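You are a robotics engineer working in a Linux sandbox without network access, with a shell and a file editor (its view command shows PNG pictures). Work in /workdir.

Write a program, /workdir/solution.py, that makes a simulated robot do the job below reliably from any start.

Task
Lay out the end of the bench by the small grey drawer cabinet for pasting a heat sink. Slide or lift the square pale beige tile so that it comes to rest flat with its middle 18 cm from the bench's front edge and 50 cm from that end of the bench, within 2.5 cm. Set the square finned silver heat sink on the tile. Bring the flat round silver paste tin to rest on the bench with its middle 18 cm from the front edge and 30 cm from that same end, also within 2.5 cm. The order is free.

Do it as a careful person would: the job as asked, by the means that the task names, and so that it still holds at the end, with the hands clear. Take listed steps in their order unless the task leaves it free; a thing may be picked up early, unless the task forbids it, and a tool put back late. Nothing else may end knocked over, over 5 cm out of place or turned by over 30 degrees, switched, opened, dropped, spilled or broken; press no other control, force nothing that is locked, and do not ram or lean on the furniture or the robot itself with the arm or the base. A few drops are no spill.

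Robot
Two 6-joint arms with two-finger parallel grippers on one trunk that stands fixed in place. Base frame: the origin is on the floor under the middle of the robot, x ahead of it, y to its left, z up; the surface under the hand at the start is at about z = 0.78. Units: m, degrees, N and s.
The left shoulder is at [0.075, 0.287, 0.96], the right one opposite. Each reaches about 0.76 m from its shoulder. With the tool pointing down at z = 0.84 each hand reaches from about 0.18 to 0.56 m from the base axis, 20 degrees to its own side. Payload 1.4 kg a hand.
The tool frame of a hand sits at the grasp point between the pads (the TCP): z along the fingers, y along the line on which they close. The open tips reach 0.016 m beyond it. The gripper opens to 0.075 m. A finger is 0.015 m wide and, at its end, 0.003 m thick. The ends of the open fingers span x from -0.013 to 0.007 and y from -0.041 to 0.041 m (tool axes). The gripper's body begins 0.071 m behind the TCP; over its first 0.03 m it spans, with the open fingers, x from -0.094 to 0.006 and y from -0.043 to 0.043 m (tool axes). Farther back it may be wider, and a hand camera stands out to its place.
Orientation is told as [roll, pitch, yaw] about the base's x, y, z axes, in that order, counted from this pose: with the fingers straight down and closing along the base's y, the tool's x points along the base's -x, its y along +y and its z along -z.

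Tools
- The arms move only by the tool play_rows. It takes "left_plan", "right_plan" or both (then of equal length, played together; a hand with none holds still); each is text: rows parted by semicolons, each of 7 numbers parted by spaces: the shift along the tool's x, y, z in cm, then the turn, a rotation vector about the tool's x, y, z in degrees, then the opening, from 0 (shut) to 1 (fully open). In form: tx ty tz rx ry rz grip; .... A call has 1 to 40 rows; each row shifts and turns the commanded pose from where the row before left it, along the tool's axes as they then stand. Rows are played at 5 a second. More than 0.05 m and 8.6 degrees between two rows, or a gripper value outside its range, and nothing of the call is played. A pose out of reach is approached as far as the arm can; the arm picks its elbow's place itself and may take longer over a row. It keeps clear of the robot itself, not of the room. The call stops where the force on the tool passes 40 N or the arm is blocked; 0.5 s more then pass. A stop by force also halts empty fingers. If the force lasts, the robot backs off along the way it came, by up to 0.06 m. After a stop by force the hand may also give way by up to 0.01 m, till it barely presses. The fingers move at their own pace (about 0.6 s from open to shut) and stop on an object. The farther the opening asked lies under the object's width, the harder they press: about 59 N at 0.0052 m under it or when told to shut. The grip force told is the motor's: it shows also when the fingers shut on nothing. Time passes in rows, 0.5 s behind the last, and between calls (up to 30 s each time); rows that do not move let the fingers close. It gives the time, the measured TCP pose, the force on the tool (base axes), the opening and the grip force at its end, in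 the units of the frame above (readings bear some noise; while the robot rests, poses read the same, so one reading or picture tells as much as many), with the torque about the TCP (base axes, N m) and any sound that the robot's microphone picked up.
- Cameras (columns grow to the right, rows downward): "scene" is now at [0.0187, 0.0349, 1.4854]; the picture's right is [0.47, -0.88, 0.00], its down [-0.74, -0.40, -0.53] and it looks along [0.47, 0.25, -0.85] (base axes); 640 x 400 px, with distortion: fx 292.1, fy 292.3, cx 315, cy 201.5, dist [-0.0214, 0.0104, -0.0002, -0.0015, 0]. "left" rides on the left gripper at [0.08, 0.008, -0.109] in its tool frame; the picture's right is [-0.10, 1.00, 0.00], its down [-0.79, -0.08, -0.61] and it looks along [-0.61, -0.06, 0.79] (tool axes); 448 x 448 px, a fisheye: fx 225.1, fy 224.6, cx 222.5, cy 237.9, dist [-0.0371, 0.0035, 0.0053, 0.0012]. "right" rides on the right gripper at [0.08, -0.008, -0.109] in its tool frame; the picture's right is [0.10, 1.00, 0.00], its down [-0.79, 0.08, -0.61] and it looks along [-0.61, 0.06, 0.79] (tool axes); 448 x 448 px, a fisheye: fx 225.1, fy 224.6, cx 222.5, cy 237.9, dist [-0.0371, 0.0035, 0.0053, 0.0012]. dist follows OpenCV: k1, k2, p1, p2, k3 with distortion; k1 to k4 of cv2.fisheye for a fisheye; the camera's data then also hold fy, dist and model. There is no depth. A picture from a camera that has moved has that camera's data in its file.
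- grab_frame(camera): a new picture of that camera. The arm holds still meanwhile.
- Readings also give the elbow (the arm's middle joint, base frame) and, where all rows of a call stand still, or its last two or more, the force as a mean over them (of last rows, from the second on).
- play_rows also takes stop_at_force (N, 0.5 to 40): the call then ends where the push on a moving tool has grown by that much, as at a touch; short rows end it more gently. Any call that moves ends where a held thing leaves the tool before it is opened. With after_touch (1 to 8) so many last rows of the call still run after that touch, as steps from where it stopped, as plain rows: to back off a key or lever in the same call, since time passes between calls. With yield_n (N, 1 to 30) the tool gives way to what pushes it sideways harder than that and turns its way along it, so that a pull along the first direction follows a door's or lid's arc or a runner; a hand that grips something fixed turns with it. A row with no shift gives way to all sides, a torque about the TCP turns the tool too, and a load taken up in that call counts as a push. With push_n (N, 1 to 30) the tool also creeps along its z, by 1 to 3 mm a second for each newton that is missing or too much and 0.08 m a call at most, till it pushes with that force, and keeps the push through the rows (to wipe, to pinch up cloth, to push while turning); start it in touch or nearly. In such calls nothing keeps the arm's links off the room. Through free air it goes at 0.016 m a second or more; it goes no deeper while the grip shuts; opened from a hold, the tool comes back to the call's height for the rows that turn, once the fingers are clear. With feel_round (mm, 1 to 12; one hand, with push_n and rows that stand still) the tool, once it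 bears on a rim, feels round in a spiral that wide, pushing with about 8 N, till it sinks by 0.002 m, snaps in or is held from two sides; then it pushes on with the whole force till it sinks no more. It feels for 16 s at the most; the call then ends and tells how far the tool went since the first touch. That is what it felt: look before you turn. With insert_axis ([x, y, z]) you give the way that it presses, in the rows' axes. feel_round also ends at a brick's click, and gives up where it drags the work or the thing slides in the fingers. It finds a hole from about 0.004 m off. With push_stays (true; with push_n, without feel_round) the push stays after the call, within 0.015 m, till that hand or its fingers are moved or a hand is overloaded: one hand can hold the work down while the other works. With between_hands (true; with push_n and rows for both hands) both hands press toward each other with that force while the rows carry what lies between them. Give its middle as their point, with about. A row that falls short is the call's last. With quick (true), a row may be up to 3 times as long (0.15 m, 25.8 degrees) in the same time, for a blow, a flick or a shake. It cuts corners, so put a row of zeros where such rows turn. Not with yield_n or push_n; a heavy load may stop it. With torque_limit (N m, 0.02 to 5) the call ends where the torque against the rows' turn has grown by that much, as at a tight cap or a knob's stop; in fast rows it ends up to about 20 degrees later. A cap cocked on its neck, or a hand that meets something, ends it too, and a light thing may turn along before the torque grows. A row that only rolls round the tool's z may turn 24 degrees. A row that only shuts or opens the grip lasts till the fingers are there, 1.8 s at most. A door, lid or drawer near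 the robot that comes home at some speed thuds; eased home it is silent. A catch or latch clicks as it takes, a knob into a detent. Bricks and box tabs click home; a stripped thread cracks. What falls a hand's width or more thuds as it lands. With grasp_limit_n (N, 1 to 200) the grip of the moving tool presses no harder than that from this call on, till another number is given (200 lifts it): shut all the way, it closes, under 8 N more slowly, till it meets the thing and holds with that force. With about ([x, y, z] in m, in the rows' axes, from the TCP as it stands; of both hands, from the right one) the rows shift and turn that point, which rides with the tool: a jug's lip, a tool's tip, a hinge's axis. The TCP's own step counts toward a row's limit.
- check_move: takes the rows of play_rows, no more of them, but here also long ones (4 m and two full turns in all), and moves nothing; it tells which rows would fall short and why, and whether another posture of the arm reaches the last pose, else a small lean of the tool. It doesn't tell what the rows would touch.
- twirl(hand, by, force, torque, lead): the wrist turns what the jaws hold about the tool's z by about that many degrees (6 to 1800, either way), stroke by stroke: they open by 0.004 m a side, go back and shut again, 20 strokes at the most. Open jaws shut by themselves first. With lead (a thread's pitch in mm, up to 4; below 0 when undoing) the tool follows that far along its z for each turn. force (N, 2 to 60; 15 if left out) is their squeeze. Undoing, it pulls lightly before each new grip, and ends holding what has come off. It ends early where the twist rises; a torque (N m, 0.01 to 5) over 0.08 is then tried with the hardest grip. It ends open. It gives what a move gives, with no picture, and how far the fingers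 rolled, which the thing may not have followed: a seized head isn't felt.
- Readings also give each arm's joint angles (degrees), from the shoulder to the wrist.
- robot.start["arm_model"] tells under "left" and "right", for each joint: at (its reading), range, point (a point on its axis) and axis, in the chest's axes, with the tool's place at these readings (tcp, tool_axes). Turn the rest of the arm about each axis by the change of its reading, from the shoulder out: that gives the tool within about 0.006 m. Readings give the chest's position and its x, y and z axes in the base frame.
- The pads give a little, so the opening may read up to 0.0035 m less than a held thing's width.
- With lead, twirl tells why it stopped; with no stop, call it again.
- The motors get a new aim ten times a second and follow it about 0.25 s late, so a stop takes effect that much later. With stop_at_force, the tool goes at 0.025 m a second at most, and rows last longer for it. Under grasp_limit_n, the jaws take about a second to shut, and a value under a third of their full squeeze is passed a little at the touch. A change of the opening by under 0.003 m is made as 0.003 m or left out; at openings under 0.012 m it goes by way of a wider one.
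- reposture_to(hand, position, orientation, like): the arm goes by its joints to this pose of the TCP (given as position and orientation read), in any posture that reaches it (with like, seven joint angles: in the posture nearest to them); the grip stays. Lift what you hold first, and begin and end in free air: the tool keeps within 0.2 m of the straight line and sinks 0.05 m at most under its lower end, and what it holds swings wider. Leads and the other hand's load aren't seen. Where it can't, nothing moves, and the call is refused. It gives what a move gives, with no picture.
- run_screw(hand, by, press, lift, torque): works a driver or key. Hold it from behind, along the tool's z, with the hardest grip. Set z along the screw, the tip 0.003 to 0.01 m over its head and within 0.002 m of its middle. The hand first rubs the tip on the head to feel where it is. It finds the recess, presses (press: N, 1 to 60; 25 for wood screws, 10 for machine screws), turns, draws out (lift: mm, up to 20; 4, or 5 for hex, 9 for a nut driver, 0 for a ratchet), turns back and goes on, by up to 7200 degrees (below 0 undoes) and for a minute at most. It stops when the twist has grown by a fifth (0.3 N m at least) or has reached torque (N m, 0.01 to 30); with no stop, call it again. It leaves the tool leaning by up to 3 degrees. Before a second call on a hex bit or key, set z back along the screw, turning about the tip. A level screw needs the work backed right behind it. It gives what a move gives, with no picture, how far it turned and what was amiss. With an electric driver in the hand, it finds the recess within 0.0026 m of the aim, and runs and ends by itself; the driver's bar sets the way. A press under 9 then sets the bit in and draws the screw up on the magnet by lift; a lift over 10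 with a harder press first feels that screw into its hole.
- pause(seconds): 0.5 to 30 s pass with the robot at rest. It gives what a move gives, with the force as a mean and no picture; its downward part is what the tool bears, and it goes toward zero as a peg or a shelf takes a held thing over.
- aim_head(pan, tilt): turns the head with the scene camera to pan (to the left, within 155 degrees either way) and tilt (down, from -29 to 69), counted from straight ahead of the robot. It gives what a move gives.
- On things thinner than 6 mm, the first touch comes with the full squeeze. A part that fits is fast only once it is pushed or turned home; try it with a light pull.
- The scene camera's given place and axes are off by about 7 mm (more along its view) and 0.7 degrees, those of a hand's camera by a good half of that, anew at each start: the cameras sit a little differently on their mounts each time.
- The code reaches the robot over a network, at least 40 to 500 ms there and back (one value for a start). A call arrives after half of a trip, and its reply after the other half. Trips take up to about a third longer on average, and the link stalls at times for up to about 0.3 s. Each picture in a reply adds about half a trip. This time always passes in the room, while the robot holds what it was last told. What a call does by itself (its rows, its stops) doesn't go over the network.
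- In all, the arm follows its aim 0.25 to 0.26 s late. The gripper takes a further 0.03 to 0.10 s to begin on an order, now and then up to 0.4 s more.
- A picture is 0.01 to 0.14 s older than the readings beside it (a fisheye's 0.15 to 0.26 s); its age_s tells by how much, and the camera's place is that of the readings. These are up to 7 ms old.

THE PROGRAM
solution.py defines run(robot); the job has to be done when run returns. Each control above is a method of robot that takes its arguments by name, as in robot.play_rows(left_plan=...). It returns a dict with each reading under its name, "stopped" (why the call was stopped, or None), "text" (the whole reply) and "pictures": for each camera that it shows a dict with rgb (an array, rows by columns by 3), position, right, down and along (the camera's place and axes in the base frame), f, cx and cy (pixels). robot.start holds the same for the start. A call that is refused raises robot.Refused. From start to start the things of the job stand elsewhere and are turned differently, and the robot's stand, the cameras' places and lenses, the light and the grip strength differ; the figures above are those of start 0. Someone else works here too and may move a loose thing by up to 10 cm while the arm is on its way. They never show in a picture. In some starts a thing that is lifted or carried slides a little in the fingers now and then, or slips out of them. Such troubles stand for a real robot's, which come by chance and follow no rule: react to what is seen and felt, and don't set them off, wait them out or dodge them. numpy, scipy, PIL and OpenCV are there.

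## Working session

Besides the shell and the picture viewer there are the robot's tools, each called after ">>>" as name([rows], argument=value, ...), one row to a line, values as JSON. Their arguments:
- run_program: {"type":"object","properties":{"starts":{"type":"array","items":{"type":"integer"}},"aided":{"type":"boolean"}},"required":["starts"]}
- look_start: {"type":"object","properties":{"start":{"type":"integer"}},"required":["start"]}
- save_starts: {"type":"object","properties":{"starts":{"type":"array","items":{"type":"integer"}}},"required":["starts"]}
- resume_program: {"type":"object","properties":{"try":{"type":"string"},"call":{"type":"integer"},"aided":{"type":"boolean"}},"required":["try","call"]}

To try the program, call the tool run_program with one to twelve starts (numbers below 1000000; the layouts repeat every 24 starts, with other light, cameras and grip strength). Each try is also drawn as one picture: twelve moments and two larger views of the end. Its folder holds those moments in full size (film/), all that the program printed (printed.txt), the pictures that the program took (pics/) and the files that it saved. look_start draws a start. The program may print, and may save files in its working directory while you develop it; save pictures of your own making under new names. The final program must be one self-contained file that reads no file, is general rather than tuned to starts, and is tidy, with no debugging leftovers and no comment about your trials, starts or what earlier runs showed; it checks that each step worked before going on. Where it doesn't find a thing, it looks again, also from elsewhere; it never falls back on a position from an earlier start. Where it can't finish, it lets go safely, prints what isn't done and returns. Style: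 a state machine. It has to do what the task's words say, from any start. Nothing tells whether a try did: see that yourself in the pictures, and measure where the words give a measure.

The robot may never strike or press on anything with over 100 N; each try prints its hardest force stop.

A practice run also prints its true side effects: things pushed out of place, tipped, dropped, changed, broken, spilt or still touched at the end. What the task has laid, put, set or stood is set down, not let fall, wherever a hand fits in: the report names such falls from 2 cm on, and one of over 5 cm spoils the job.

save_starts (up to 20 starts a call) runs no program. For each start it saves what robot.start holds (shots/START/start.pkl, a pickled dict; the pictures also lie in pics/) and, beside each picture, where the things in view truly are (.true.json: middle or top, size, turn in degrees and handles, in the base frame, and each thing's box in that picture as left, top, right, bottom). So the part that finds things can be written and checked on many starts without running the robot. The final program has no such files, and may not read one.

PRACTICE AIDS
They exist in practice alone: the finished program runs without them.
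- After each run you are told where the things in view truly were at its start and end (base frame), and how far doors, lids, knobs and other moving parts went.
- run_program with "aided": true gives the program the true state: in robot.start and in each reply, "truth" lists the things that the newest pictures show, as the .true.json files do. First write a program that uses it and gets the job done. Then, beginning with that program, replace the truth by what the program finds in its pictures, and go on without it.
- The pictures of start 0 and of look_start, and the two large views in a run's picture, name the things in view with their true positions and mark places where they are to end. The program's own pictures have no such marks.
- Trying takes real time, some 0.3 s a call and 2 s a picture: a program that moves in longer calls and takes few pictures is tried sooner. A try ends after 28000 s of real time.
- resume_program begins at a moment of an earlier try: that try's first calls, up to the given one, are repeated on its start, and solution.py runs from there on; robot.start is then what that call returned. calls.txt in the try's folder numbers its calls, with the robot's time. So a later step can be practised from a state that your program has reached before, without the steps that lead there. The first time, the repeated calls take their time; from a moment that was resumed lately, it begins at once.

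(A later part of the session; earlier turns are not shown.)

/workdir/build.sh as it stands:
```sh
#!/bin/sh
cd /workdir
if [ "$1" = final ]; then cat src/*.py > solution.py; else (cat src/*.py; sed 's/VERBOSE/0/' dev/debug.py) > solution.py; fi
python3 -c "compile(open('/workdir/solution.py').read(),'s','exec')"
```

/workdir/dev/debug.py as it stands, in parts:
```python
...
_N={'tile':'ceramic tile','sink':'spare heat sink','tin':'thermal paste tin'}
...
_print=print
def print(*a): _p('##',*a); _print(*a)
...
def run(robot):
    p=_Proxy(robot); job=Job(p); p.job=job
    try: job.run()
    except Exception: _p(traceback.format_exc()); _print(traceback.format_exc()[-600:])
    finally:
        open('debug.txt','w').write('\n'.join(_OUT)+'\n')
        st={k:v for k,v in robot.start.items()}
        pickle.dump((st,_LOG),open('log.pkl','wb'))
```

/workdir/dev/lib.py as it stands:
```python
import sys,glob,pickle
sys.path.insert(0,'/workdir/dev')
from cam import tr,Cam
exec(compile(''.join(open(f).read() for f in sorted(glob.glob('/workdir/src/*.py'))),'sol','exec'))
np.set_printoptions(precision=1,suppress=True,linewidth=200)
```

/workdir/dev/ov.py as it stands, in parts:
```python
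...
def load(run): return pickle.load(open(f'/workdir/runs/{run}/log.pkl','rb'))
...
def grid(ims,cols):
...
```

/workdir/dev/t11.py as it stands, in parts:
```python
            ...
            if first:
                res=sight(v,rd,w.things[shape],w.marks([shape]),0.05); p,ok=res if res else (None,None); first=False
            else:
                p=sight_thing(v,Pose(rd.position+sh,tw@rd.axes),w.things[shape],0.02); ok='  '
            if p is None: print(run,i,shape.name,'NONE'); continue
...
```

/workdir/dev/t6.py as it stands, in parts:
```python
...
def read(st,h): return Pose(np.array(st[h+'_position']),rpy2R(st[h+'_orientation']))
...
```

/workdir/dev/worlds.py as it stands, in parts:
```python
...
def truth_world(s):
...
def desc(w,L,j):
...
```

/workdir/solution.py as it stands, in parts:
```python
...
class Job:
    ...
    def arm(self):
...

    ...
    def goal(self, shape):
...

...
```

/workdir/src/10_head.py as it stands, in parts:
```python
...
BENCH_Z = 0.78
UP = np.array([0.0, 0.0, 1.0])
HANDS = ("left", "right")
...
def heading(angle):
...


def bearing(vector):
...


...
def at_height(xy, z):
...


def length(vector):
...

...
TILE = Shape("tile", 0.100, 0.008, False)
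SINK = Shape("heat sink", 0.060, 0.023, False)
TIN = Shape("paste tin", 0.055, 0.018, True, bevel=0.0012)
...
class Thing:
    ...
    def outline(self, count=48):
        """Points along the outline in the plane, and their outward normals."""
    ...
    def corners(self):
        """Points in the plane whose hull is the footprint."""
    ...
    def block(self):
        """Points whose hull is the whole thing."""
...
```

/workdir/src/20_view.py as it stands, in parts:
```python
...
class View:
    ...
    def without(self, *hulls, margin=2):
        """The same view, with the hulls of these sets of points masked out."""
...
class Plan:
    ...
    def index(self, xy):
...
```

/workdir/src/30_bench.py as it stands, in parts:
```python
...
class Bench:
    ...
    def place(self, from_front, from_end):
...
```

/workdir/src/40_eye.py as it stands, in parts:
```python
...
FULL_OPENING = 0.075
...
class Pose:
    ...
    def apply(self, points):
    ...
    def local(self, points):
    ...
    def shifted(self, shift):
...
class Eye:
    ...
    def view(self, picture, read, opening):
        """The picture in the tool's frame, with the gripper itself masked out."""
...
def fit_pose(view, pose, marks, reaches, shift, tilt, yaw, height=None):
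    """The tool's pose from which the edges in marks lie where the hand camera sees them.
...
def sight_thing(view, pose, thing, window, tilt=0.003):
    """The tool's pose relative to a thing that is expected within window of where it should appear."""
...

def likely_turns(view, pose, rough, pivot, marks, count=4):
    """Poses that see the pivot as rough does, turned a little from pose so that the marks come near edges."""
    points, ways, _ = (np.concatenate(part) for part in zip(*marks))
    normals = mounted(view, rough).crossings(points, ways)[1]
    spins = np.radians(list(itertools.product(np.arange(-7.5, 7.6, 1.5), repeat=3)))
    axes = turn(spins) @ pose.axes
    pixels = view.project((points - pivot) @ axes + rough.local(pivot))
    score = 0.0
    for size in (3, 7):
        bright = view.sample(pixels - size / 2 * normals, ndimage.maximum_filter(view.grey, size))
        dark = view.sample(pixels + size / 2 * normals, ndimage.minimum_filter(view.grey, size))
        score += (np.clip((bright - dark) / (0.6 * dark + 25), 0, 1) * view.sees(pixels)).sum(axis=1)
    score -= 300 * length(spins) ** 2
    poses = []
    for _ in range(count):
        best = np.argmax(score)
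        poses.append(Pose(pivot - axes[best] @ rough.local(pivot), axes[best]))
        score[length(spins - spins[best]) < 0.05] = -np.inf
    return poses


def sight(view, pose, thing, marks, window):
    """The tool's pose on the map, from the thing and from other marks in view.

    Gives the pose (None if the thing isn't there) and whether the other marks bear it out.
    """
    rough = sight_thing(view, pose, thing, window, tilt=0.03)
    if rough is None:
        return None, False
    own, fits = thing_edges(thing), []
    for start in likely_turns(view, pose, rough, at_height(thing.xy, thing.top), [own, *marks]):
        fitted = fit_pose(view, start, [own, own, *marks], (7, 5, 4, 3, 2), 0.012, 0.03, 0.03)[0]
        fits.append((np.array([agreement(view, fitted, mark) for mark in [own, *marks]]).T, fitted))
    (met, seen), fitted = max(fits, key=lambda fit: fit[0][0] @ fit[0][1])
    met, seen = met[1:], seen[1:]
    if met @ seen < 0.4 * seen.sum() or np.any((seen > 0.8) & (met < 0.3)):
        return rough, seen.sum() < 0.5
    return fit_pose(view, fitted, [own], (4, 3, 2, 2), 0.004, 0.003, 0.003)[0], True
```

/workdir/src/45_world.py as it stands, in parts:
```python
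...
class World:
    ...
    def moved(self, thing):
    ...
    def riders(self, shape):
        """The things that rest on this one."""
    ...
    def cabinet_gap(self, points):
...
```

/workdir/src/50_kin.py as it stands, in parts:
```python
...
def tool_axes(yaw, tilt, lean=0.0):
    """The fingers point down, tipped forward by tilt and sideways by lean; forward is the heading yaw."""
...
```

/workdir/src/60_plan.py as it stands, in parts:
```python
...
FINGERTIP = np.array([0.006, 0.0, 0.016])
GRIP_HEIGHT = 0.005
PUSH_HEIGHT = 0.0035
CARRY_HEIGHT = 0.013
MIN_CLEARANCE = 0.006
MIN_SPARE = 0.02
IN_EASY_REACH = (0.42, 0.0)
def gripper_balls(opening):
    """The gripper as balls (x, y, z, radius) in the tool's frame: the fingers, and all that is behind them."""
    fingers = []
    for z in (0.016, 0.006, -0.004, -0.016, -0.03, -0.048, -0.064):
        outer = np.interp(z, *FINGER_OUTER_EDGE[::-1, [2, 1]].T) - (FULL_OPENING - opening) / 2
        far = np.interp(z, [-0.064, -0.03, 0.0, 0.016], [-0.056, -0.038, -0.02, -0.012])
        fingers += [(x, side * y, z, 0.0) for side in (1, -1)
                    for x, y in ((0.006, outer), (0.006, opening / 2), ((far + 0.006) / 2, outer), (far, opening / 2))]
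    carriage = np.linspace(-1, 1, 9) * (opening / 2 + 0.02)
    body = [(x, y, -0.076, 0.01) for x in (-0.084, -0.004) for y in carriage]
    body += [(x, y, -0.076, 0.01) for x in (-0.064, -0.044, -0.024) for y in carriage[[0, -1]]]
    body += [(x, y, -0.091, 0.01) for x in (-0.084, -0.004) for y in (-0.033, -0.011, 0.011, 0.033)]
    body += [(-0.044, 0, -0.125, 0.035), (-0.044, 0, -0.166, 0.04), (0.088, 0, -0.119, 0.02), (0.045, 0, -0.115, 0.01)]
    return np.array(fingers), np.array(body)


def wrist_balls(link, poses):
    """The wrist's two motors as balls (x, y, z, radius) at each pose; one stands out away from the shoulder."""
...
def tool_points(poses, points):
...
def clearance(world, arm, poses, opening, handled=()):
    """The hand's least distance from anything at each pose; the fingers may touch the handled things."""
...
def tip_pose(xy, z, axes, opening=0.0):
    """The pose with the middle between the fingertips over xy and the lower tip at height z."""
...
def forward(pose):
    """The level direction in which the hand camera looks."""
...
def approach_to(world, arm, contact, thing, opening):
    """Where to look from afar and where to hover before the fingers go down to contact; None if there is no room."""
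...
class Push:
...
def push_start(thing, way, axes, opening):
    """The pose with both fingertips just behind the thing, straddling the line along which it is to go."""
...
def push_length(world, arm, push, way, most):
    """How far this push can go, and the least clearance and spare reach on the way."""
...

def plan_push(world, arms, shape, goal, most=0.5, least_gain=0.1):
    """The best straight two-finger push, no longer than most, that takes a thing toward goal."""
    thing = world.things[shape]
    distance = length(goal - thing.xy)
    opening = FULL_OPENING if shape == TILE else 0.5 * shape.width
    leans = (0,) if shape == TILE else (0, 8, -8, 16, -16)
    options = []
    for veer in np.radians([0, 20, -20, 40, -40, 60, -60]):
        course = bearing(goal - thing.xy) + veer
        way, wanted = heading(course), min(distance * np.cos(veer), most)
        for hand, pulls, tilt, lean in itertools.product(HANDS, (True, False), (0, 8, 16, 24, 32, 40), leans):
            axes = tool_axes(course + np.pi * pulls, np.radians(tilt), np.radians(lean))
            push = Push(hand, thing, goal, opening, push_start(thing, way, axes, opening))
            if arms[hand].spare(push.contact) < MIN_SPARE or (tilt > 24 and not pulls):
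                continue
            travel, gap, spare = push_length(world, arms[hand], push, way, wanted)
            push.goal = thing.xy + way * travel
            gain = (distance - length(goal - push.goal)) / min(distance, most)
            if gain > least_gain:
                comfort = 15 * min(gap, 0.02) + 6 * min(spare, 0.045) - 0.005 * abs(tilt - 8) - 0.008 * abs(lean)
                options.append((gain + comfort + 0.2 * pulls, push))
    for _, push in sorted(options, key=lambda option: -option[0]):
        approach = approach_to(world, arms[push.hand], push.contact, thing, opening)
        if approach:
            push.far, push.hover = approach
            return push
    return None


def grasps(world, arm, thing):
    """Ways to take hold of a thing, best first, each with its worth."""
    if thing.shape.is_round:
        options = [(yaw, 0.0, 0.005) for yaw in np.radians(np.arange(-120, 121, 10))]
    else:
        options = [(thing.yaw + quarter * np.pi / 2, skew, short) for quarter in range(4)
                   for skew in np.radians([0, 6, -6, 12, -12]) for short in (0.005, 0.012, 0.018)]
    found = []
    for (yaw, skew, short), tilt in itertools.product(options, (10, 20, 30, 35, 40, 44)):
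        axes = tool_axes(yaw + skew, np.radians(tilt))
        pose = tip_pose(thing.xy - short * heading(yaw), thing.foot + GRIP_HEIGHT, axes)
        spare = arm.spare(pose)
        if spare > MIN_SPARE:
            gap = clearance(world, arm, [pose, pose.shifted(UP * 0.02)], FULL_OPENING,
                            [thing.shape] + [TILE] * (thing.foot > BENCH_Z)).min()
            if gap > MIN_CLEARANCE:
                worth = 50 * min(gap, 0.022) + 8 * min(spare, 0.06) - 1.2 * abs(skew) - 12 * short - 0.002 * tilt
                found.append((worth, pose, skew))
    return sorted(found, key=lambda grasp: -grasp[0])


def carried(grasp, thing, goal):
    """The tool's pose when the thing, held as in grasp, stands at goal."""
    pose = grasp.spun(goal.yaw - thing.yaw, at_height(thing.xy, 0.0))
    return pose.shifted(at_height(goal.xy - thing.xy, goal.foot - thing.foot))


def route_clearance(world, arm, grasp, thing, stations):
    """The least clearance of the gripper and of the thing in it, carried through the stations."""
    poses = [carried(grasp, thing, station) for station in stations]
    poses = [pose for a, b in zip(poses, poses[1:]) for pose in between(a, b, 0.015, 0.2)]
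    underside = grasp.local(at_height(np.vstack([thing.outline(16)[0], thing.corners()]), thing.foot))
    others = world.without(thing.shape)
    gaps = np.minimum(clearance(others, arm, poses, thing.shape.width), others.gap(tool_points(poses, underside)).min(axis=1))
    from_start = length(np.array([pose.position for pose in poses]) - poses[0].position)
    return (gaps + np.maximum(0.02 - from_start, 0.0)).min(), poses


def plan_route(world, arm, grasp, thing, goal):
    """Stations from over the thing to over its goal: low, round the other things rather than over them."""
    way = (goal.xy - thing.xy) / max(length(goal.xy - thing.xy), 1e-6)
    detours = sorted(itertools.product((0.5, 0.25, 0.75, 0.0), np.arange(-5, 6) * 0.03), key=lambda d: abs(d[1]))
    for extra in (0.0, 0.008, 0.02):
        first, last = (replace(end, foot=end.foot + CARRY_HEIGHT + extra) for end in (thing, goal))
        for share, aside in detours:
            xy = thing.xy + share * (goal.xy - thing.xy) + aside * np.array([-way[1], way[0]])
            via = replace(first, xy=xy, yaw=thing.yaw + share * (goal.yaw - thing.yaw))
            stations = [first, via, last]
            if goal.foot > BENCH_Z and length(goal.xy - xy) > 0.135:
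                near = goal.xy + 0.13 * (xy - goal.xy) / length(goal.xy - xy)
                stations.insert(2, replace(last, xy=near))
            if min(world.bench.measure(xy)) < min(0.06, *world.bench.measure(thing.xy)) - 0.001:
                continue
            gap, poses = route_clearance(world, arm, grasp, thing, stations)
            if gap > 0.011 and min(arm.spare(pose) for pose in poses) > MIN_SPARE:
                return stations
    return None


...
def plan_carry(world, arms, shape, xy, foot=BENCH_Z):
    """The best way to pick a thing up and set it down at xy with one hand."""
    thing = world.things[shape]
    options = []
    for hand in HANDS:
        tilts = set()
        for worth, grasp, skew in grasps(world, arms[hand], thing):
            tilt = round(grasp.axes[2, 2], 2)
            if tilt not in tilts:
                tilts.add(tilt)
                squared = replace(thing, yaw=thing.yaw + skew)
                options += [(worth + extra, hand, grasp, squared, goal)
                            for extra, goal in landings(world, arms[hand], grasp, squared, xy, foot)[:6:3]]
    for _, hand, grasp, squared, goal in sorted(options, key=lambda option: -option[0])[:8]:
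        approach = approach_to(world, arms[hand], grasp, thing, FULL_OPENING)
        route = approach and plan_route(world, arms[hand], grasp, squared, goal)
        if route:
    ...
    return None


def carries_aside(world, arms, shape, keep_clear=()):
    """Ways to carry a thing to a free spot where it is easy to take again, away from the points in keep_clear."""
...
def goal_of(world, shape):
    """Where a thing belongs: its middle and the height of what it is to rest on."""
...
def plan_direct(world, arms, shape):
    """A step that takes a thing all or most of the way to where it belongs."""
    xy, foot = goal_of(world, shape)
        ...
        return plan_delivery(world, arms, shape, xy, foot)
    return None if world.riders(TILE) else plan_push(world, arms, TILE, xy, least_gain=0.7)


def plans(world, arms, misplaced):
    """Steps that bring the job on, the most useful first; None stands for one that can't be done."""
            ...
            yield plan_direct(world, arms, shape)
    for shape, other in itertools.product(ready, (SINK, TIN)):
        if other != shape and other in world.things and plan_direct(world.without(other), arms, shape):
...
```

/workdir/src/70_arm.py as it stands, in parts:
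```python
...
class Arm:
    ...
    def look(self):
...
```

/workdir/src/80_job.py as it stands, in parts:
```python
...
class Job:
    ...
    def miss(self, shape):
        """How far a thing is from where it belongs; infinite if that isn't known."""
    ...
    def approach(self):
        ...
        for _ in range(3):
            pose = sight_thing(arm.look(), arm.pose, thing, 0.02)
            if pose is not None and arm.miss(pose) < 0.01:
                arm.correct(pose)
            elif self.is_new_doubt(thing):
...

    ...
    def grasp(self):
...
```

View /workdir/start0/pics/000_scene.png

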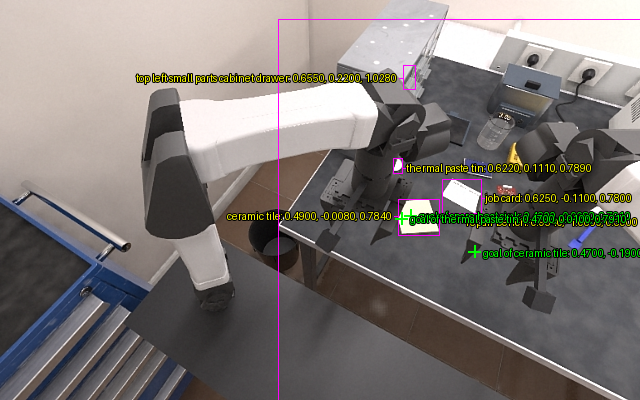

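```bash
cd /workdir; python3 - <<'E'
p='src/60_plan.py'; s=open(p).read()
a=s.index('def plan_push('); b=s.index('def grasps(')
s=s[:a]+'''def pushes(world, arms, thing, course, distance):
    """The two-finger pushes along a course that are at most this long, each with its worth."""
    way, low = heading(course), thing.shape == TILE
    opening = FULL_OPENING if low else 0.5 * thing.shape.width
    leans = (0,) if low else (0, 8, -8, 16, -16)
    for hand, pulls, tilt, lean in itertools.product(HANDS, (True, False), (0, 8, 16, 24, 32, 40), leans):
        axes = tool_axes(course + np.pi * pulls, np.radians(tilt), np.radians(lean))
        push = Push(hand, thing, thing.xy, opening, push_start(thing, way, axes, opening))
        if arms[hand].spare(push.contact) > MIN_SPARE and not (low and tilt > 24 and not pulls):
            travel, gap, spare = push_length(world, arms[hand], push, way, distance)
            comfort = 15 * min(gap, 0.02) + 6 * min(spare, 0.045) - 0.005 * abs(tilt - 8) - 0.008 * abs(lean)
            yield comfort + 0.2 * pulls, replace(push, goal=thing.xy + way * travel)


def best_push(world, arms, options):
    """Of these pushes, each with its worth, the best that there is room to approach."""
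    for _, push in sorted(options, key=lambda option: -option[0]):
        approach = approach_to(world, arms[push.hand], push.contact, push.thing, push.opening)
        if approach:
            return replace(push, far=approach[0], hover=approach[1])
    return None


def plan_push(world, arms, thing, goal, least_gain):
    """The best straight push that takes a thing at least this share of the way to goal."""
    distance, options = length(goal - thing.xy), []
    for veer in np.radians([0, 20, -20, 40, -40, 60, -60]):
        for worth, push in pushes(world, arms, thing, bearing(goal - thing.xy) + veer, distance * np.cos(veer)):
            gain = 1 - length(goal - push.goal) / distance
            if gain > least_gain:
                options.append((gain + worth, push))
    return best_push(world, arms, options)


'''+s[b:]
s=s.replace("return None if world.riders(TILE) else plan_push(world, arms, TILE, xy, least_gain=0.7)","return None if world.riders(TILE) else plan_push(world, arms, world.things[TILE], xy, 0.7)")
s=s.replace('''def plans(world, arms, misplaced):''','''def plan_nudge(world, arms, shape, way_on):
    """A short push in any direction to a place from which way_on finds a step; the more room there, the better."""
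    thing, options = world.things[shape], []
    for course, distance in itertools.product(np.radians(np.arange(0, 360, 15)), (0.04, 0.07)):
        there = replace(thing, xy=thing.xy + distance * heading(course))
        room = world.gap(at_height(there.xy, BENCH_Z), [shape]) - shape.radius
        full = [(worth + 15 * min(room, 0.04) - 3 * distance, push) for worth, push in
                pushes(world, arms, thing, course, distance) if length(push.goal - there.xy) < 0.001]
        if full and way_on(world.moved(there)):
            options += full
    return best_push(world, arms, options)


def plans(world, arms, misplaced):''')
a=s.index("    for shape, other in itertools.product(ready")
s=s[:a]+'''    blockers = [(other, lane + [tin_goal] * (shape == TIN)) for shape, other in itertools.product(ready, (SINK, TIN))
                if other != shape and other in world.things and plan_direct(world.without(other), arms, shape)]
    for blocker, keep_clear in blockers:
        yield next(carries_aside(world, arms, blocker, keep_clear), None)
    if TILE in misplaced and not world.riders(TILE):
        yield plan_push(world, arms, world.things[TILE], goal_of(world, TILE)[0], 0.15)
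    for shape in ready:
        if world.things[shape].foot == BENCH_Z and not world.riders(shape):
            yield plan_nudge(world, arms, shape, lambda after, shape=shape: plan_direct(after, arms, shape))
'''
open(p,'w').write(s)
E
cd dev; export OMP_NUM_THREADS=1; time python3 t18.py 0 1;  time python3 t18.py 24 264 6
```

```text
0 FAIL P:tileR t32 C:sinkL t44 h13 STUCK {'tile': [0.18, 0.5], 'sink': [0.18, 0.5], ' tin': [0.332, 0.199]} 2s
0 of 1
24 FAIL (sink>[0.2, 0.17]) P:tileR t32 C:sinkR t44 h13 STUCK {'tile': [0.18, 0.5], 'sink': [0.18, 0.5], ' tin': [0.332, 0.199]} 2s
25  P:tileR t8 (tile>[0.23, 0.5]) C: tinL t20 h13 P:tileR t8[0.2, 0.48] P:tileR t32 C:sinkR t35 h13 2s
33 FAIL ( tin>[0.39, 0.22]) P:tileR t8 C:sinkL t44 h13 STUCK {'tile': [0.18, 0.5], 'sink': [0.18, 0.5], ' tin': [0.39, 0.217]} 2s
41  (sink>[0.22, 0.09]) P:tileR t40[0.13, 0.47] P:tileR t8 C:sinkL t30 h13[0.08, 0.32] C:sinkR t20 h13 C: tinL t44 h13 2s
48 FAIL (tile>[0.13, 0.35]) P:tileR t8 C:sinkL t44 h13 STUCK {'tile': [0.18, 0.5], 'sink': [0.18, 0.5], ' tin': [0.332, 0.199]} 2s
50  P:tileR t24 (tile>[0.26, 0.54]) C: tinL t30 h13 P:tileR t32[0.18, 0.53] P:tileR t-0 C:sinkL t44 h13 1s
65  P:tileR t40[0.13, 0.47] (tile>[0.09, 0.49]) P:tileR t8 C:sinkL t40 h13[0.08, 0.32] C:sinkR t20 h13 C: tinL t44 h13 2s
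80  P:tileR t8 (tile>[0.14, 0.56]) P:tileR t8 C:sinkL t35 h13[0.08, 0.32] C:sinkR t20 h13 C: tinL t40 h13 2s
89  ( tin>[0.32, 0.28]) P:tileR t40[0.13, 0.47] P:tileR t8 C:sinkL t40 h13[0.08, 0.32] C:sinkR t20 h13 C: tinL t44 h13 2s
113  (tile>[0.23, 0.28]) P:tileL t40[0.16, 0.28] P:tileR t40 C:sinkL t40 h13[0.08, 0.32] C:sinkR t20 h13 C: tinL t44 h13 3s
120 FAIL P:tileR t32 (tile>[0.13, 0.56]) P:tileR t8 C:sinkL t44 h13 STUCK {'tile': [0.18, 0.5], 'sink': [0.18, 0.5], ' tin': [0.332, 0.199]} 3s
136 FAIL ( tin>[0.32, 0.21]) P:tileR t16 C:sinkL t44 h13 STUCK {'tile': [0.18, 0.5], 'sink': [0.18, 0.5], ' tin': [0.321, 0.206]} 3s
137  (sink>[0.18, 0.05]) P:tileR t40[0.13, 0.47] P:tileR t8 C:sinkL t20 h13[0.08, 0.32] C:sinkR t20 h13 C: tinL t44 h13 3s
143 FAIL ( tin>[0.36, 0.22]) P:tileR t24 C:sinkL t44 h13 STUCK {'tile': [0.18, 0.5], 'sink': [0.18, 0.5], ' tin': [0.365, 0.224]} 2s
144 FAIL (tile>[0.18, 0.28]) P:tileR t32 C:sinkL t44 h13 STUCK {'tile': [0.18, 0.5], 'sink': [0.18, 0.5], ' tin': [0.332, 0.199]} 2s
150  P:tileR t-0 (tile>[0.22, 0.49]) C: tinL t30 h13 P:tileR t24[0.19, 0.48] P:tileR t8 C:sinkL t44 h13 2s
153 FAIL ( tin>[0.37, 0.2]) P:tileR t8 C:sinkL t44 h13 STUCK {'tile': [0.18, 0.5], 'sink': [0.18, 0.5], ' tin': [0.375, 0.199]} 2s
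161  ( tin>[0.24, 0.2]) P:tileR t40[0.13, 0.47] P:tileR t8 C:sinkL t40 h13[0.08, 0.32] C:sinkR t20 h13 C: tinL t30 h13 2s
168 FAIL (sink>[0.18, 0.07]) P:tileR t32 C:sinkL t44 h13 STUCK {'tile': [0.18, 0.5], 'sink': [0.18, 0.5], ' tin': [0.332, 0.199]} 2s
185  P:tileR t40[0.13, 0.47] (tile>[0.08, 0.5]) P:tileR t8 C:sinkL t40 h13[0.08, 0.32] C:sinkR t20 h13 C: tinL t44 h13 2s
195  P:tileR t8 (tile>[0.21, 0.48]) C: tinL t10 h13 P:tileR t16[0.18, 0.49] P:tileR t8 C:sinkL t35 h13 2s
200  P:tileR t8 (tile>[0.17, 0.58]) P:tileR t8 C:sinkL t35 h13[0.08, 0.32] C:sinkR t20 h13 C: tinL t40 h13 2s
209  ( tin>[0.3, 0.27]) P:tileR t40[0.1, 0.41] P:tileR t8 C:sinkL t40 h13[0.08, 0.32] C:sinkR t20 h13 C: tinL t44 h13 2s
233  (tile>[0.23, 0.37]) P:tileR t40[0.14, 0.47] P:tileR t8 C:sinkL t40 h13[0.08, 0.32] C:sinkR t20 h13 C: tinL t44 h13 2s
235  P:tileR t32 (tile>[0.23, 0.5]) C: tinL t20 h13 P:tileR t16[0.2, 0.48] P:tileR t16 C:sinkL t44 h13 2s
240 FAIL P:tileR t32 (tile>[0.12, 0.53]) P:tileR t8 C:sinkL t44 h13 STUCK {'tile': [0.18, 0.5], 'sink': [0.18, 0.5], ' tin': [0.332, 0.199]} 2s
249 FAIL ( tin>[0.41, 0.21]) P:tileR t8 C:sinkL t44 h13 STUCK {'tile': [0.18, 0.5], 'sink': [0.18, 0.5], ' tin': [0.407, 0.214]} 2s
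257  ( tin>[0.22, 0.13]) P:tileR t40[0.13, 0.47] P:tileR t8 C:sinkL t40 h13[0.08, 0.32] C:sinkR t20 h13 C: tinL t30 h13 2s
263 FAIL ( tin>[0.35, 0.21]) P:tileR t24 C:sinkL t44 h13 STUCK {'tile': [0.18, 0.5], 'sink': [0.18, 0.5], ' tin': [0.348, 0.21]} 2s
228 of 240
real	0m2.690s
user	0m2.638s
sys	0m0.055s

real	2m42.057s
user	5m14.769s
sys	0m4.708s
```

```bash
cd /workdir/dev; cat > t19.py <<'E'
from worlds import *
w,L=truth_world(0)
w=w.moved(replace(w.things[TILE],xy=goal_of(w,TILE)[0])); w=w.moved(replace(w.things[SINK],xy=goal_of(w,SINK)[0],foot=.788))
t=w.things[TIN]
for c in range(-90,16,15):
    ps=sorted(pushes(w,L,t,np.radians(c),.04),key=lambda o:(-round(length(o[1].goal-t.xy),3),-o[0]))
    there=replace(t,xy=t.xy+.04*heading(np.radians(c)))
    print(c,len(ps),[('%.2f'%a,desc(w,L,p)) for a,p in ps[:1]],'room %.0f'%(w.gap(at_height(there.xy,BENCH_Z),[TIN])*1e3-27.5),desc(w.moved(there),L,plan_direct(w.moved(there),L,TIN)),[len(grasps(w.moved(there),a,there)) for a in L.values()])
# map of graspability
print('   ',*['%3d'%(x*100) for x in np.arange(.17,.36,.015)])
for u in np.arange(.26,.45,.015):
    row=''
    for ww in np.arange(.17,.36,.015):
        th=replace(t,xy=w.bench.place(u,ww)); w2=w.moved(th)
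        row+='  # ' if w.gap(at_height(th.xy,BENCH_Z),[TIN])<.0275 else '  P ' if plan_carry(w2,L,TIN,goal_of(w,TIN)[0]) else '  g ' if any(grasps(w2,a,th) for a in L.values()) else '  . '
    print('%3d'%(u*1e3),row)
E
python3 t19.py
```

```text
-90 6 [('0.07', 'Push paste tin left yaw 90 tilt 8 lean -16 clr -50 sp 21 ->[0.33, 0.2]')] room 36 Carry paste tin left yaw 20 tilt 44 lean 0 clr 12 sp 33 ->[0.18, 0.3] h13 [2, 0]
-75 8 [('-0.14', 'Push paste tin left yaw -75 tilt 24 lean 8 clr -56 sp 23 ->[0.33, 0.2]')] room 35 NONE [0, 0]
-60 10 [('-0.12', 'Push paste tin left yaw -60 tilt 32 lean 0 clr -67 sp 38 ->[0.33, 0.2]')] room 31 NONE [0, 0]
-45 14 [('-0.08', 'Push paste tin left yaw -45 tilt 24 lean 0 clr -46 sp 31 ->[0.33, 0.2]')] room 26 NONE [0, 0]
-30 16 [('0.15', 'Push paste tin left yaw -30 tilt 32 lean 16 clr 8 sp 90 ->[0.33, 0.2]')] room 19 NONE [0, 0]
-15 15 [('0.13', 'Push paste tin left yaw -15 tilt 40 lean 16 clr 18 sp 106 ->[0.36, 0.21]')] room 12 NONE [0, 0]
0 15 [('-0.01', 'Push paste tin left yaw -0 tilt 40 lean 16 clr 28 sp 76 ->[0.37, 0.2]')] room 7 NONE [0, 0]
15 14 [('0.35', 'Push paste tin left yaw 15 tilt 40 lean 0 clr 16 sp 77 ->[0.33, 0.2]')] room -4 NONE [0, 0]
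     17  18  20  21  22  24  25  27  28  30  31  33  34
260   P   P   P   P   P   P   P   P   P   P   P   P   P 
275   P   P   P   P   P   P   P   P   P   P   P   P   P 
290   #   P   P   P   P   P   P   P   P   P   P   P   # 
305   #   #   P   P   P   P   P   P   P   P   P   P   # 
320   #   #   .   P   P   P   P   P   P   P   P   P   # 
335   #   #   .   .   .   P   P   P   P   P   P   .   # 
350   #   #   .   .   .   .   P   P   P   P   P   .   # 
365   #   #   .   .   .   .   P   P   P   .   .   .   # 
380   #   #   .   .   .   .   .   .   .   .   .   .   # 
395   #   #   .   .   .   .   .   .   .   .   .   .   # 
410   #   #   .   .   .   .   .   .   .   .   .   .   . 
425   #   #   .   .   .   .   .   .   .   .   .   .   . 
440   #   #   .   .   .   .   .   .   .   .   .   .   . 
```

```bash
cd /workdir/dev; python3 - <<'E'
import json,glob
for c in ['scene','left','right']:
    for t in json.load(open(f'/workdir/shots/0/pics/000_{c}.true.json'))['things']:
        if 'bottom left' in t['name'] or 'cabinet' in t['name'] and 'drawer' not in t['name'] or 'tin' in t['name']: print(c,t)
E
python3 - <<'E'
import sys; sys.path.insert(0,'/workdir/dev')
from ov import *
st,log=load('012_start27'); a=log[39]['pic']['rgb'][...,::-1]
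st,log=load('011_start28'); b=log[16]['pic']['rgb'][...,::-1]
c=cv2.imread('/workdir/start0/pics/000_left.png'); 
import pickle; c=pickle.load(open('/workdir/shots/0/start.pkl','rb'))['pictures']['left']['rgb'][...,::-1]
grid([cv2.resize(np.ascontiguousarray(np.clip((x[::-1,::-1]/255.)**0.6*255,0,255).astype(np.uint8)),None,fx=1.5,fy=1.5,interpolation=cv2.INTER_CUBIC) for x in (b,c)],2)
E
```

```text
scene {'name': 'thermal paste tin', 'centre': [0.622, 0.111, 0.789], 'size': [0.055, 0.055, 0.018], 'yaw': 130.0, 'tilt': 0, 'foot_top_z': [0.78, 0.797], 'box': [393, 158, 402, 173]}
left {'name': 'thermal paste tin', 'centre': [0.622, 0.111, 0.789], 'size': [0.055, 0.055, 0.018], 'yaw': 130.0, 'tilt': 0, 'foot_top_z': [0.78, 0.797], 'box': [230, 282, 254, 303]}
right {'name': 'thermal paste tin', 'centre': [0.622, 0.111, 0.789], 'size': [0.055, 0.055, 0.018], 'yaw': 130.0, 'tilt': 0, 'foot_top_z': [0.78, 0.797]}
```

View /workdir/v/a.png

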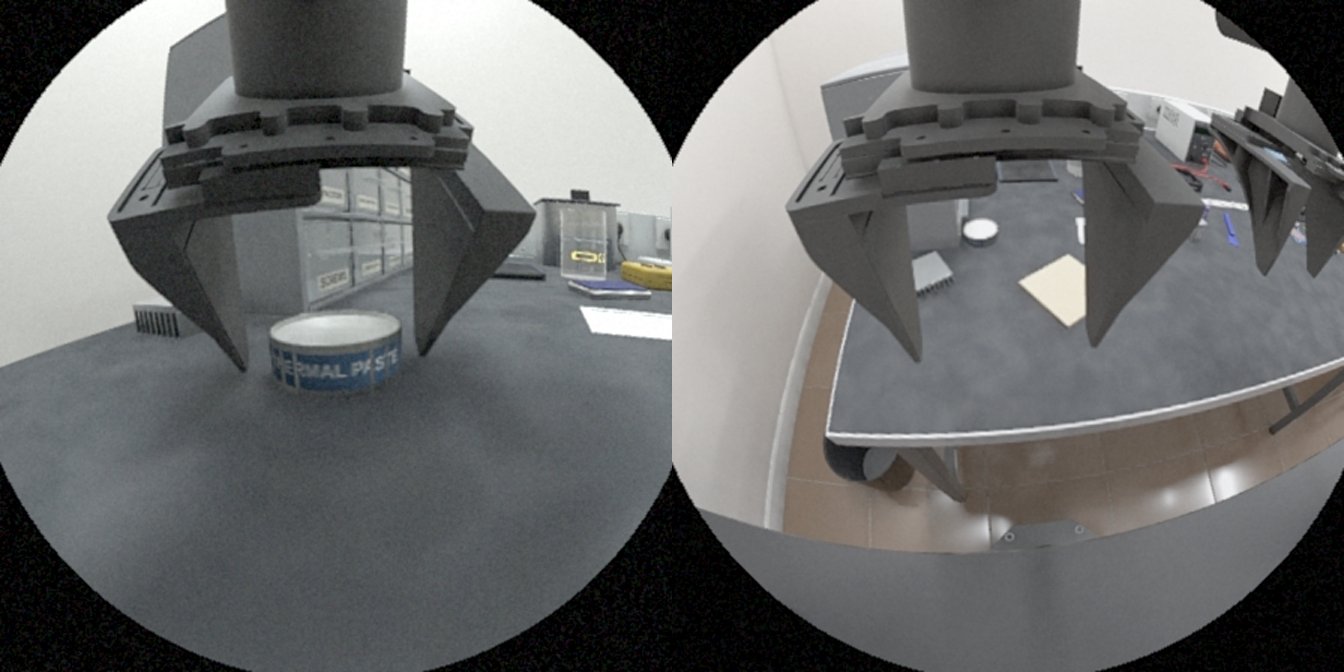

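```bash
cd /workdir; python3 - <<'E'
p='src/60_plan.py'; s=open(p).read()
a=s.index('def grasps('); b=s.index('def carried(')
s=s[:a]+'''def grasps(world, arm, thing):
    """Ways to take hold of a thing, best first: each with its worth, and the thing as the jaws will leave it.

    Where room is tight, the fingers may come down off centre, and lean if the thing is round.
    """
    if thing.shape.is_round:
        plain = list(itertools.product(np.radians(np.arange(-120, 121, 10)), (0.0,), (0.005,)))
        tight = list(itertools.product((0.0, 0.006, -0.006), np.radians([0, 8, -8])))[1:]
    else:
        plain = list(itertools.product(thing.yaw + np.arange(4) * np.pi / 2, np.radians([0, 6, -6, 12, -12]),
                                       (0.005, 0.012, 0.018)))
        tight = [(0.004, 0.0), (-0.004, 0.0)]
    handled = [thing.shape] + [TILE] * (thing.foot > BENCH_Z)
    found, most_room = [], 0.0
    for aside, lean in [(0.0, 0.0), *tight]:
        for (yaw, skew, short), tilt in itertools.product(plain, GRIP_TILTS):
            if aside and skew:
                continue
            gripped = replace(thing, xy=thing.xy + aside * heading(yaw + np.pi / 2), yaw=thing.yaw + skew)
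            axes = tool_axes(yaw + skew, np.radians(tilt), lean)
            pose = tip_pose(gripped.xy - short * heading(yaw), thing.foot + GRIP_HEIGHT, axes, FULL_OPENING)
            spare = arm.spare(pose)
            if spare < MIN_SPARE:
                continue
            gap = clearance(world, arm, [pose, pose.shifted(UP * 0.02)], FULL_OPENING, handled).min()
            if gap > MIN_CLEARANCE:
                most_room = max(most_room, gap)
                awkwardness = 1.2 * abs(skew) + 1.2 * abs(lean) + 12 * short + 20 * abs(aside) + 0.002 * tilt
                found.append((50 * min(gap, 0.022) + 8 * min(spare, 0.06) - awkwardness, pose, gripped))
        if most_room > 0.012 and not (aside or lean):
            break
    return sorted(found, key=lambda grasp: -grasp[0])


'''+s[b:]
s=s.replace('''        for worth, grasp, skew in grasps(world, arms[hand], thing):''','''        for worth, grasp, gripped in grasps(world, arms[hand], thing):''').replace('''                squared = replace(thing, yaw=thing.yaw + skew)
''','').replace("grasp, squared, goal","grasp, gripped, goal").replace("grasp, squared, xy","grasp, gripped, xy")
s=s.replace("MIN_CLEARANCE = 0.006\n","GRIP_TILTS = (10, 20, 30, 35, 40, 44)\nMIN_CLEARANCE = 0.006\n")
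s=s.replace('''    underside = grasp.local(at_height(np.vstack([thing.outline(16)[0], thing.corners()]), thing.foot))
''','''    load = grasp.local(np.vstack([at_height(thing.outline(16)[0], thing.foot), thing.block()]))
''').replace('''    gaps = np.minimum(clearance(others, arm, poses, thing.shape.width), others.gap(tool_points(poses, underside)).min(axis=1))''','''    gaps = np.minimum(clearance(others, arm, poses, thing.shape.width), others.gap(tool_points(poses, load)).min(axis=1))''')
s=s.replace('''    for extra in (0.0, 0.008, 0.02):
        first, last = (replace(end, foot=end.foot + CARRY_HEIGHT + extra) for end in (thing, goal))
''','''    cramped = world.cabinet_gap(thing.block() + UP * CARRY_HEIGHT).min() < 0.012
    for extra in (0.0, 0.008, 0.02):
        first, last = (replace(end, foot=end.foot + CARRY_HEIGHT + extra) for end in (thing, goal))
        first.xy = thing.xy - 0.03 * cramped * forward(grasp)
''')
open(p,'w').write(s)
E
cd dev; sed -i '/^for c in range/,/^# map/d' t19.py; cat >> t19.py <<'E'
print(desc(w,L,plan_direct(w,L,TIN)))
E
sed -i 's/np.arange(.26,.45,.015)/np.arange(.305,.41,.015)/; s/np.arange(.17,.36,.015)/np.arange(.2,.3,.015)/g' t19.py; time python3 t19.py
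```

```text
     20  21  23  24  26  27  29
305   P   P   P   P   P   P   P 
320   P   P   P   P   P   P   P 
335   .   P   P   P   P   P   P 
350   .   .   .   P   P   P   P 
365   .   .   .   P   P   P   P 
380   .   .   .   .   .   P   . 
395   .   .   .   .   .   .   . 
Carry paste tin left yaw 50 tilt 44 lean -8 clr 7 sp 20 ->[0.18, 0.3] h13
real	0m20.537s
user	0m20.703s
sys	0m0.036s
```

```bash
cd /workdir/dev; cat > t20.py <<'E'
from worlds import *
w,L=truth_world(0); arm=L['left']
w=w.moved(replace(w.things[TILE],xy=goal_of(w,TILE)[0])); w=w.moved(replace(w.things[SINK],xy=goal_of(w,SINK)[0],foot=.788))
t=w.things[TIN]
for yaw,tilt,lean,op,aside in itertools.product((20,30,40,45),(44,48),(0,-8),(.075,.064),(None,)):
    aside=-.006 if op>.07 else 0
    y=np.radians(yaw); ax=tool_axes(*np.radians([yaw,tilt,lean])); p=tip_pose(t.xy+aside*heading(y+np.pi/2)-.005*heading(y),.785,ax,op)
    f,b=gripper_balls(op); gf=w.gap(p.apply(f[:,:3]),[TIN]); pb=p.apply(b[:,:3]); gb=np.minimum(w.gap(pb),pb[:,2]-BENCH_Z)-b[:,3]; pw,rw=wrist_balls(arm.link,[p]); gw=w.gap(pw[0])-rw
    up=p.shifted(UP*.02); gu=w.gap(up.apply(f[:,:3]),[TIN])
    print(yaw,tilt,lean,op,'sp %.0f'%(arm.spare(p)*1e3),'finger %.1f'%(gf.min()*1e3),f[gf.argmin(),:3]*1e3,'up %.1f'%(gu.min()*1e3),'body %.1f'%(gb.min()*1e3),b[gb.argmin()]*1e3,'wrist %.0f'%(gw.min()*1e3))
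E
python3 t20.py
```

```text
20 44 0 0.075 sp 49 finger 0.4 [-5.5 43.1  6. ] up 0.4 body -9.5 [-84.   43.1 -76.   10. ] wrist 34
20 44 0 0.064 sp 53 finger -0.1 [-5.5 37.6  6. ] up -0.1 body -11.2 [-84.  39. -76.  10.] wrist 30
20 44 -8 0.075 sp 70 finger -1.2 [-5.5 43.1  6. ] up -1.2 body -11.3 [-84.   28.7 -76.   10. ] wrist 20
20 44 -8 0.064 sp 74 finger -1.7 [-5.5 37.6  6. ] up -1.7 body -10.2 [-84.  26. -76.  10.] wrist 17
20 48 0 0.075 sp 61 finger 0.7 [-3.  41.1 16. ] up 0.7 body -3.0 [-84.   43.1 -76.   10. ] wrist 43
20 48 0 0.064 sp 66 finger 0.2 [-3.  35.6 16. ] up 0.2 body -3.1 [-84.  39. -76.  10.] wrist 40
20 48 -8 0.075 sp 81 finger -0.8 [-5.5 43.1  6. ] up -0.8 body -2.8 [-84.   28.7 -76.   10. ] wrist 30
20 48 -8 0.064 sp 86 finger -1.1 [-5.5 37.6  6. ] up -1.1 body -1.7 [-84.  26. -76.  10.] wrist 28
30 44 0 0.075 sp 28 finger 2.7 [-12.   37.5  16. ] up 2.7 body -4.9 [-84.   43.1 -76.   10. ] wrist 43
30 44 0 0.064 sp 33 finger 2.3 [-12.  32.  16.] up 2.3 body -5.3 [-84.  39. -76.  10.] wrist 40
30 44 -8 0.075 sp 54 finger 1.6 [-12.   37.5  16. ] up 1.6 body -5.1 [-84.   28.7 -76.   10. ] wrist 32
30 44 -8 0.064 sp 59 finger 1.1 [-12.  32.  16.] up 1.1 body -3.6 [-84.  26. -76.  10.] wrist 29
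30 48 0 0.075 sp 38 finger 3.1 [-3.  41.1 16. ] up 3.1 body 3.8 [-84.   43.1 -76.   10. ] wrist 51
30 48 0 0.064 sp 44 finger 2.7 [-3.  35.6 16. ] up 2.7 body 3.7 [-84.  39. -76.  10.] wrist 50
30 48 -8 0.075 sp 63 finger 1.9 [-12.   37.5  16. ] up 1.9 body 3.8 [-84.   28.7 -76.   10. ] wrist 43
30 48 -8 0.064 sp 68 finger 1.4 [-12.  32.  16.] up 1.4 body 4.5 [-84.  26. -76.  10.] wrist 40
40 44 0 0.075 sp 4 finger 4.8 [-12.   37.5  16. ] up 4.8 body 1.5 [-84.   43.1 -76.   10. ] wrist 50
40 44 0 0.064 sp 10 finger 4.4 [-12.  32.  16.] up 4.4 body 1.5 [-84.  39. -76.  10.] wrist 48
40 44 -8 0.075 sp 33 finger 3.7 [-12.   37.5  16. ] up 3.7 body 1.7 [-84.   28.7 -76.   10. ] wrist 42
40 44 -8 0.064 sp 39 finger 3.3 [-12.  32.  16.] up 3.3 body 2.7 [-84.  26. -76.  10.] wrist 40
40 48 0 0.075 sp 11 finger 5.3 [-12.   37.5  16. ] up 5.3 body 10.5 [-84.   43.1 -76.   10. ] wrist 44
40 48 0 0.064 sp 17 finger 5.0 [-12.  32.  16.] up 5.0 body 10.5 [-84.  39. -76.  10.] wrist 48
40 48 -8 0.075 sp 39 finger 4.2 [-12.   37.5  16. ] up 4.2 body 10.6 [-84.   28.7 -76.   10. ] wrist 53
40 48 -8 0.064 sp 45 finger 3.8 [-12.  32.  16.] up 3.8 body 11.1 [-84.  26. -76.  10.] wrist 52
45 44 0 0.075 sp -10 finger 6.1 [-12.   37.5  16. ] up 6.1 body 4.8 [-84.   43.1 -76.   10. ] wrist 46
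45 44 0 0.064 sp -4 finger 5.8 [-12.  32.  16.] up 5.8 body 4.9 [-84.  39. -76.  10.] wrist 49
45 44 -8 0.075 sp 21 finger 5.1 [-12.   37.5  16. ] up 5.1 body 5.1 [-84.   28.7 -76.   10. ] wrist 46
45 44 -8 0.064 sp 27 finger 4.7 [-12.  32.  16.] up 4.7 body 6.0 [-84.  26. -76.  10.] wrist 45
45 48 0 0.075 sp -4 finger 6.7 [-12.   37.5  16. ] up 6.7 body 13.8 [-84.   43.1 -76.   10. ] wrist 39
45 48 0 0.064 sp 2 finger 6.4 [-12.  32.  16.] up 6.4 body 13.8 [-84.  39. -76.  10.] wrist 44
45 48 -8 0.075 sp 26 finger 5.7 [-12.   37.5  16. ] up 5.7 body 13.9 [-84.   28.7 -76.   10. ] wrist 55
45 48 -8 0.064 sp 32 finger 5.3 [-12.  32.  16.] up 5.3 body 14.5 [-84.  26. -76.  10.] wrist 54
```

```bash
cd /workdir; python3 - <<'E'
p='src/60_plan.py'; s=open(p).read()
s=s.replace("[-0.056, -0.038, -0.02, -0.012])","[-0.056, -0.038, -0.02, -0.006])")
s=s.replace("GRIP_TILTS = (10, 20, 30, 35, 40, 44)","GRIP_TILTS = (10, 20, 30, 35, 40, 44, 48)")
s=s.replace("GRIP_HEIGHT = 0.005\n","PAD = np.array([-0.003, 0.0, 0.007])\nGRIP_HEIGHT = 0.005\n")
a=s.index('def grasps('); b=s.index('def carried(')
s=s[:a]+'''def grasp_choices(thing):
    """Lists of (yaw, skew, short, aside, lean): first the plain grasps, then those for tight places.

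    The fingers may stand skew to a square thing, stop short of its middle, come down aside of it, or lean.
    """
    if thing.shape.is_round:
        yaws = np.radians(np.arange(-120, 121, 10))
        return (itertools.product(yaws, [0], [0], [0], [0]),
                itertools.product(yaws, [0], (0.003, 0.009), (0.006, -0.006), np.radians([0, 8, -8])))
    yaws, skews, shorts = thing.yaw + np.arange(4) * np.pi / 2, np.radians([0, 6, -6, 12, -12]), (0.0, 0.009, 0.018)
    return (itertools.product(yaws, skews, shorts, [0], [0]),
            itertools.product(yaws, skews[:3], shorts, (0.003, -0.003), [0]))


def grasps(world, arm, thing):
    """Ways to take hold of a thing, best first: each with its worth, and the thing as the jaws will leave it."""
    handled = [thing.shape] + [TILE] * (thing.foot > BENCH_Z)
    found, most_room = [], 0.0
    for choices in grasp_choices(thing):
        for (yaw, skew, short, aside, lean), tilt in itertools.product(choices, GRIP_TILTS):
            gripped = replace(thing, xy=thing.xy + aside * heading(yaw + np.pi / 2), yaw=thing.yaw + skew)
            axes = tool_axes(yaw + skew, np.radians(tilt), lean)
            tip = gripped.xy - short * heading(yaw) + (axes @ (FINGERTIP - PAD))[:2]
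            pose = tip_pose(tip, thing.foot + GRIP_HEIGHT, axes, FULL_OPENING)
            spare = arm.spare(pose)
            if spare < MIN_SPARE:
                continue
            gap = clearance(world, arm, [pose, pose.shifted(UP * 0.02)], FULL_OPENING, handled).min()
            if gap > MIN_CLEARANCE:
                most_room = max(most_room, gap)
                awkwardness = 1.2 * (abs(skew) + abs(lean)) + 12 * short + 20 * abs(aside) + (tilt / 80) ** 3
                found.append((50 * min(gap, 0.02) + 8 * min(spare, 0.06) - awkwardness, pose, gripped))
        if most_room > 0.012:
            break
    return sorted(found, key=lambda grasp: -grasp[0])


'''+s[b:]
open(p,'w').write(s)
p='src/40_eye.py'; s=open(p).read()
s=s.replace('''def likely_turns(''','''def same_range(view, pose, fitted, thing):
    """A bevelled thing's size in the picture tells little of its distance: keep that as it is from pose."""
    if not thing.shape.bevel:
        return fitted
    ray = at_height(thing.xy, thing.top) - fitted.apply(view.position)
    return fitted.shifted(ray * (ray @ (pose.position - fitted.position)) / (ray @ ray))


def likely_turns(''')
s=s.replace("    return fit_pose(view, fitted, [own], (4, 3, 2, 2), 0.004, 0.003, 0.003)[0], True","    close = fit_pose(view, fitted, [own], (4, 3, 2, 2), 0.004, 0.003, 0.003)[0]\n    return same_range(view, fitted, close, thing), True")
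s+='''

def sight_again(view, pose, thing):
    """A small correction of the tool's pose by a thing that was sighted just before; None if it has gone."""
    fitted = sight_thing(view, pose, thing, 0.02)
    fitted = fitted and same_range(view, pose, fitted, thing)
    return fitted if fitted and length(fitted.position - pose.position) < 0.01 else None
'''
open(p,'w').write(s)
p='src/80_job.py'; s=open(p).read()
s=s.replace('''            pose = sight_thing(arm.look(), arm.pose, thing, 0.02)
            if pose is not None and arm.miss(pose) < 0.01:
''','''            pose = sight_again(arm.look(), arm.pose, thing)
            if pose is not None:
''')
open(p,'w').write(s)
E
cd dev; sed -i 's/p=sight_thing(v,Pose(rd.position+sh,tw@rd.axes),w.things\[shape\],0.02)/p=sight_again(v,Pose(rd.position+sh,tw@rd.axes),w.things[shape])/; s/p,ok=res if res else (None,None)/p,ok=res/' t11.py; python3 t11.py 011_start27 011_start28 | grep tin; time python3 t19.py
```

```text
011_start27 24 left paste tin True [-4.1 -5.8  3.3] [2.  2.8 0.3] 1.0/0.8 0.0/0.0 1.0/1.0 0.6/0.3 0.9/0.8 0.2s
011_start27 26 left paste tin True [-4.  -5.8  2.9] [2.  2.9 0.2] 1.0/0.8 0.0/0.0 1.0/1.0 0.6/0.3 0.9/0.8 0.2s
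011_start27 27 left paste tin    [-3.6 -2.8  0.4] [1.9 2.9 0.2] 1.0/1.0 0.0/0.0 0.9/0.6 0.3/0.2 0.0/0.0 0.0s
011_start27 28 left paste tin    [-2.9 -2.7  0.1] [1.8 2.9 0.2] 1.0/1.0 0.0/0.0 0.9/0.6 0.5/0.2 0.0/0.0 0.0s
011_start27 29 left paste tin    [-3.5 -2.  -0.3] [1.8 2.9 0.2] 0.9/1.0 0.0/0.0 0.9/0.5 0.4/0.2 0.0/0.0 0.0s
011_start28 14 left paste tin True [1.1 2.3 7.8] [ 4.3 -1.4 -3.7] 1.0/1.0 0.0/0.0 0.9/0.8 0.0/0.0 1.0/0.7 0.1s
011_start28 15 left paste tin    [1.3 3.2 9. ] [ 4.2 -2.  -3.7] 0.8/1.0 0.0/0.0 0.9/0.4 0.0/0.0 0.9/0.6 0.0s
011_start28 16 paste tin NONE
011_start28 18 left paste tin True [4.  3.2 6.3] [ 4.4 -1.6 -3.9] 1.0/1.0 0.0/0.0 1.0/0.4 0.0/0.0 1.0/0.8 0.1s
011_start28 19 left paste tin    [4.  4.2 7.5] [ 4.3 -2.1 -3.9] 0.8/1.0 0.0/0.0 1.0/0.4 0.0/0.0 0.7/0.6 0.0s
011_start28 20 paste tin NONE
     20  21  23  24  26  27  29
305   P   P   P   P   P   P   P 
320   P   P   P   P   P   P   P 
335   P   P   P   P   P   P   P 
350   .   P   P   P   P   P   P 
365   .   .   .   P   P   P   P 
380   .   .   .   P   P   P   P 
395   .   .   .   .   .   P   . 
Carry paste tin left yaw 50 tilt 48 lean -8 clr 15 sp 22 ->[0.18, 0.3] h13
real	0m29.530s
user	0m29.705s
sys	0m0.028s
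```

```bash
cd /workdir; python3 - <<'E'
p='dev/debug.py'; s=open(p).read()
s=s.replace("    finally:\n","""    finally:
        try:
            T={}
            for r in _LOG:
                for t in r['truth'] or []: T[t['name']]=t
            if T:
                b=T['repair bench']['centre']; c={k:np.array(T[n]['centre']) for k,n in _N.items()}; uw=lambda p:np.array([p[0]-b[0]+.644,b[1]+1.37-p[1]])
                _print('RESULT tile %.0f tin %.0f sink %.0f z%.0f steps %d'%(length(uw(c['tile'])-[.18,.5])*1e3,length(uw(c['tin'])-[.18,.3])*1e3,length((c['sink']-c['tile'])[:2])*1e3,c['sink'][2]*1e3,job.steps))
        except Exception as e: _print('no result',e)
""")
open(p,'w').write(s)
E
./build.sh
```

```text
(no output)
```

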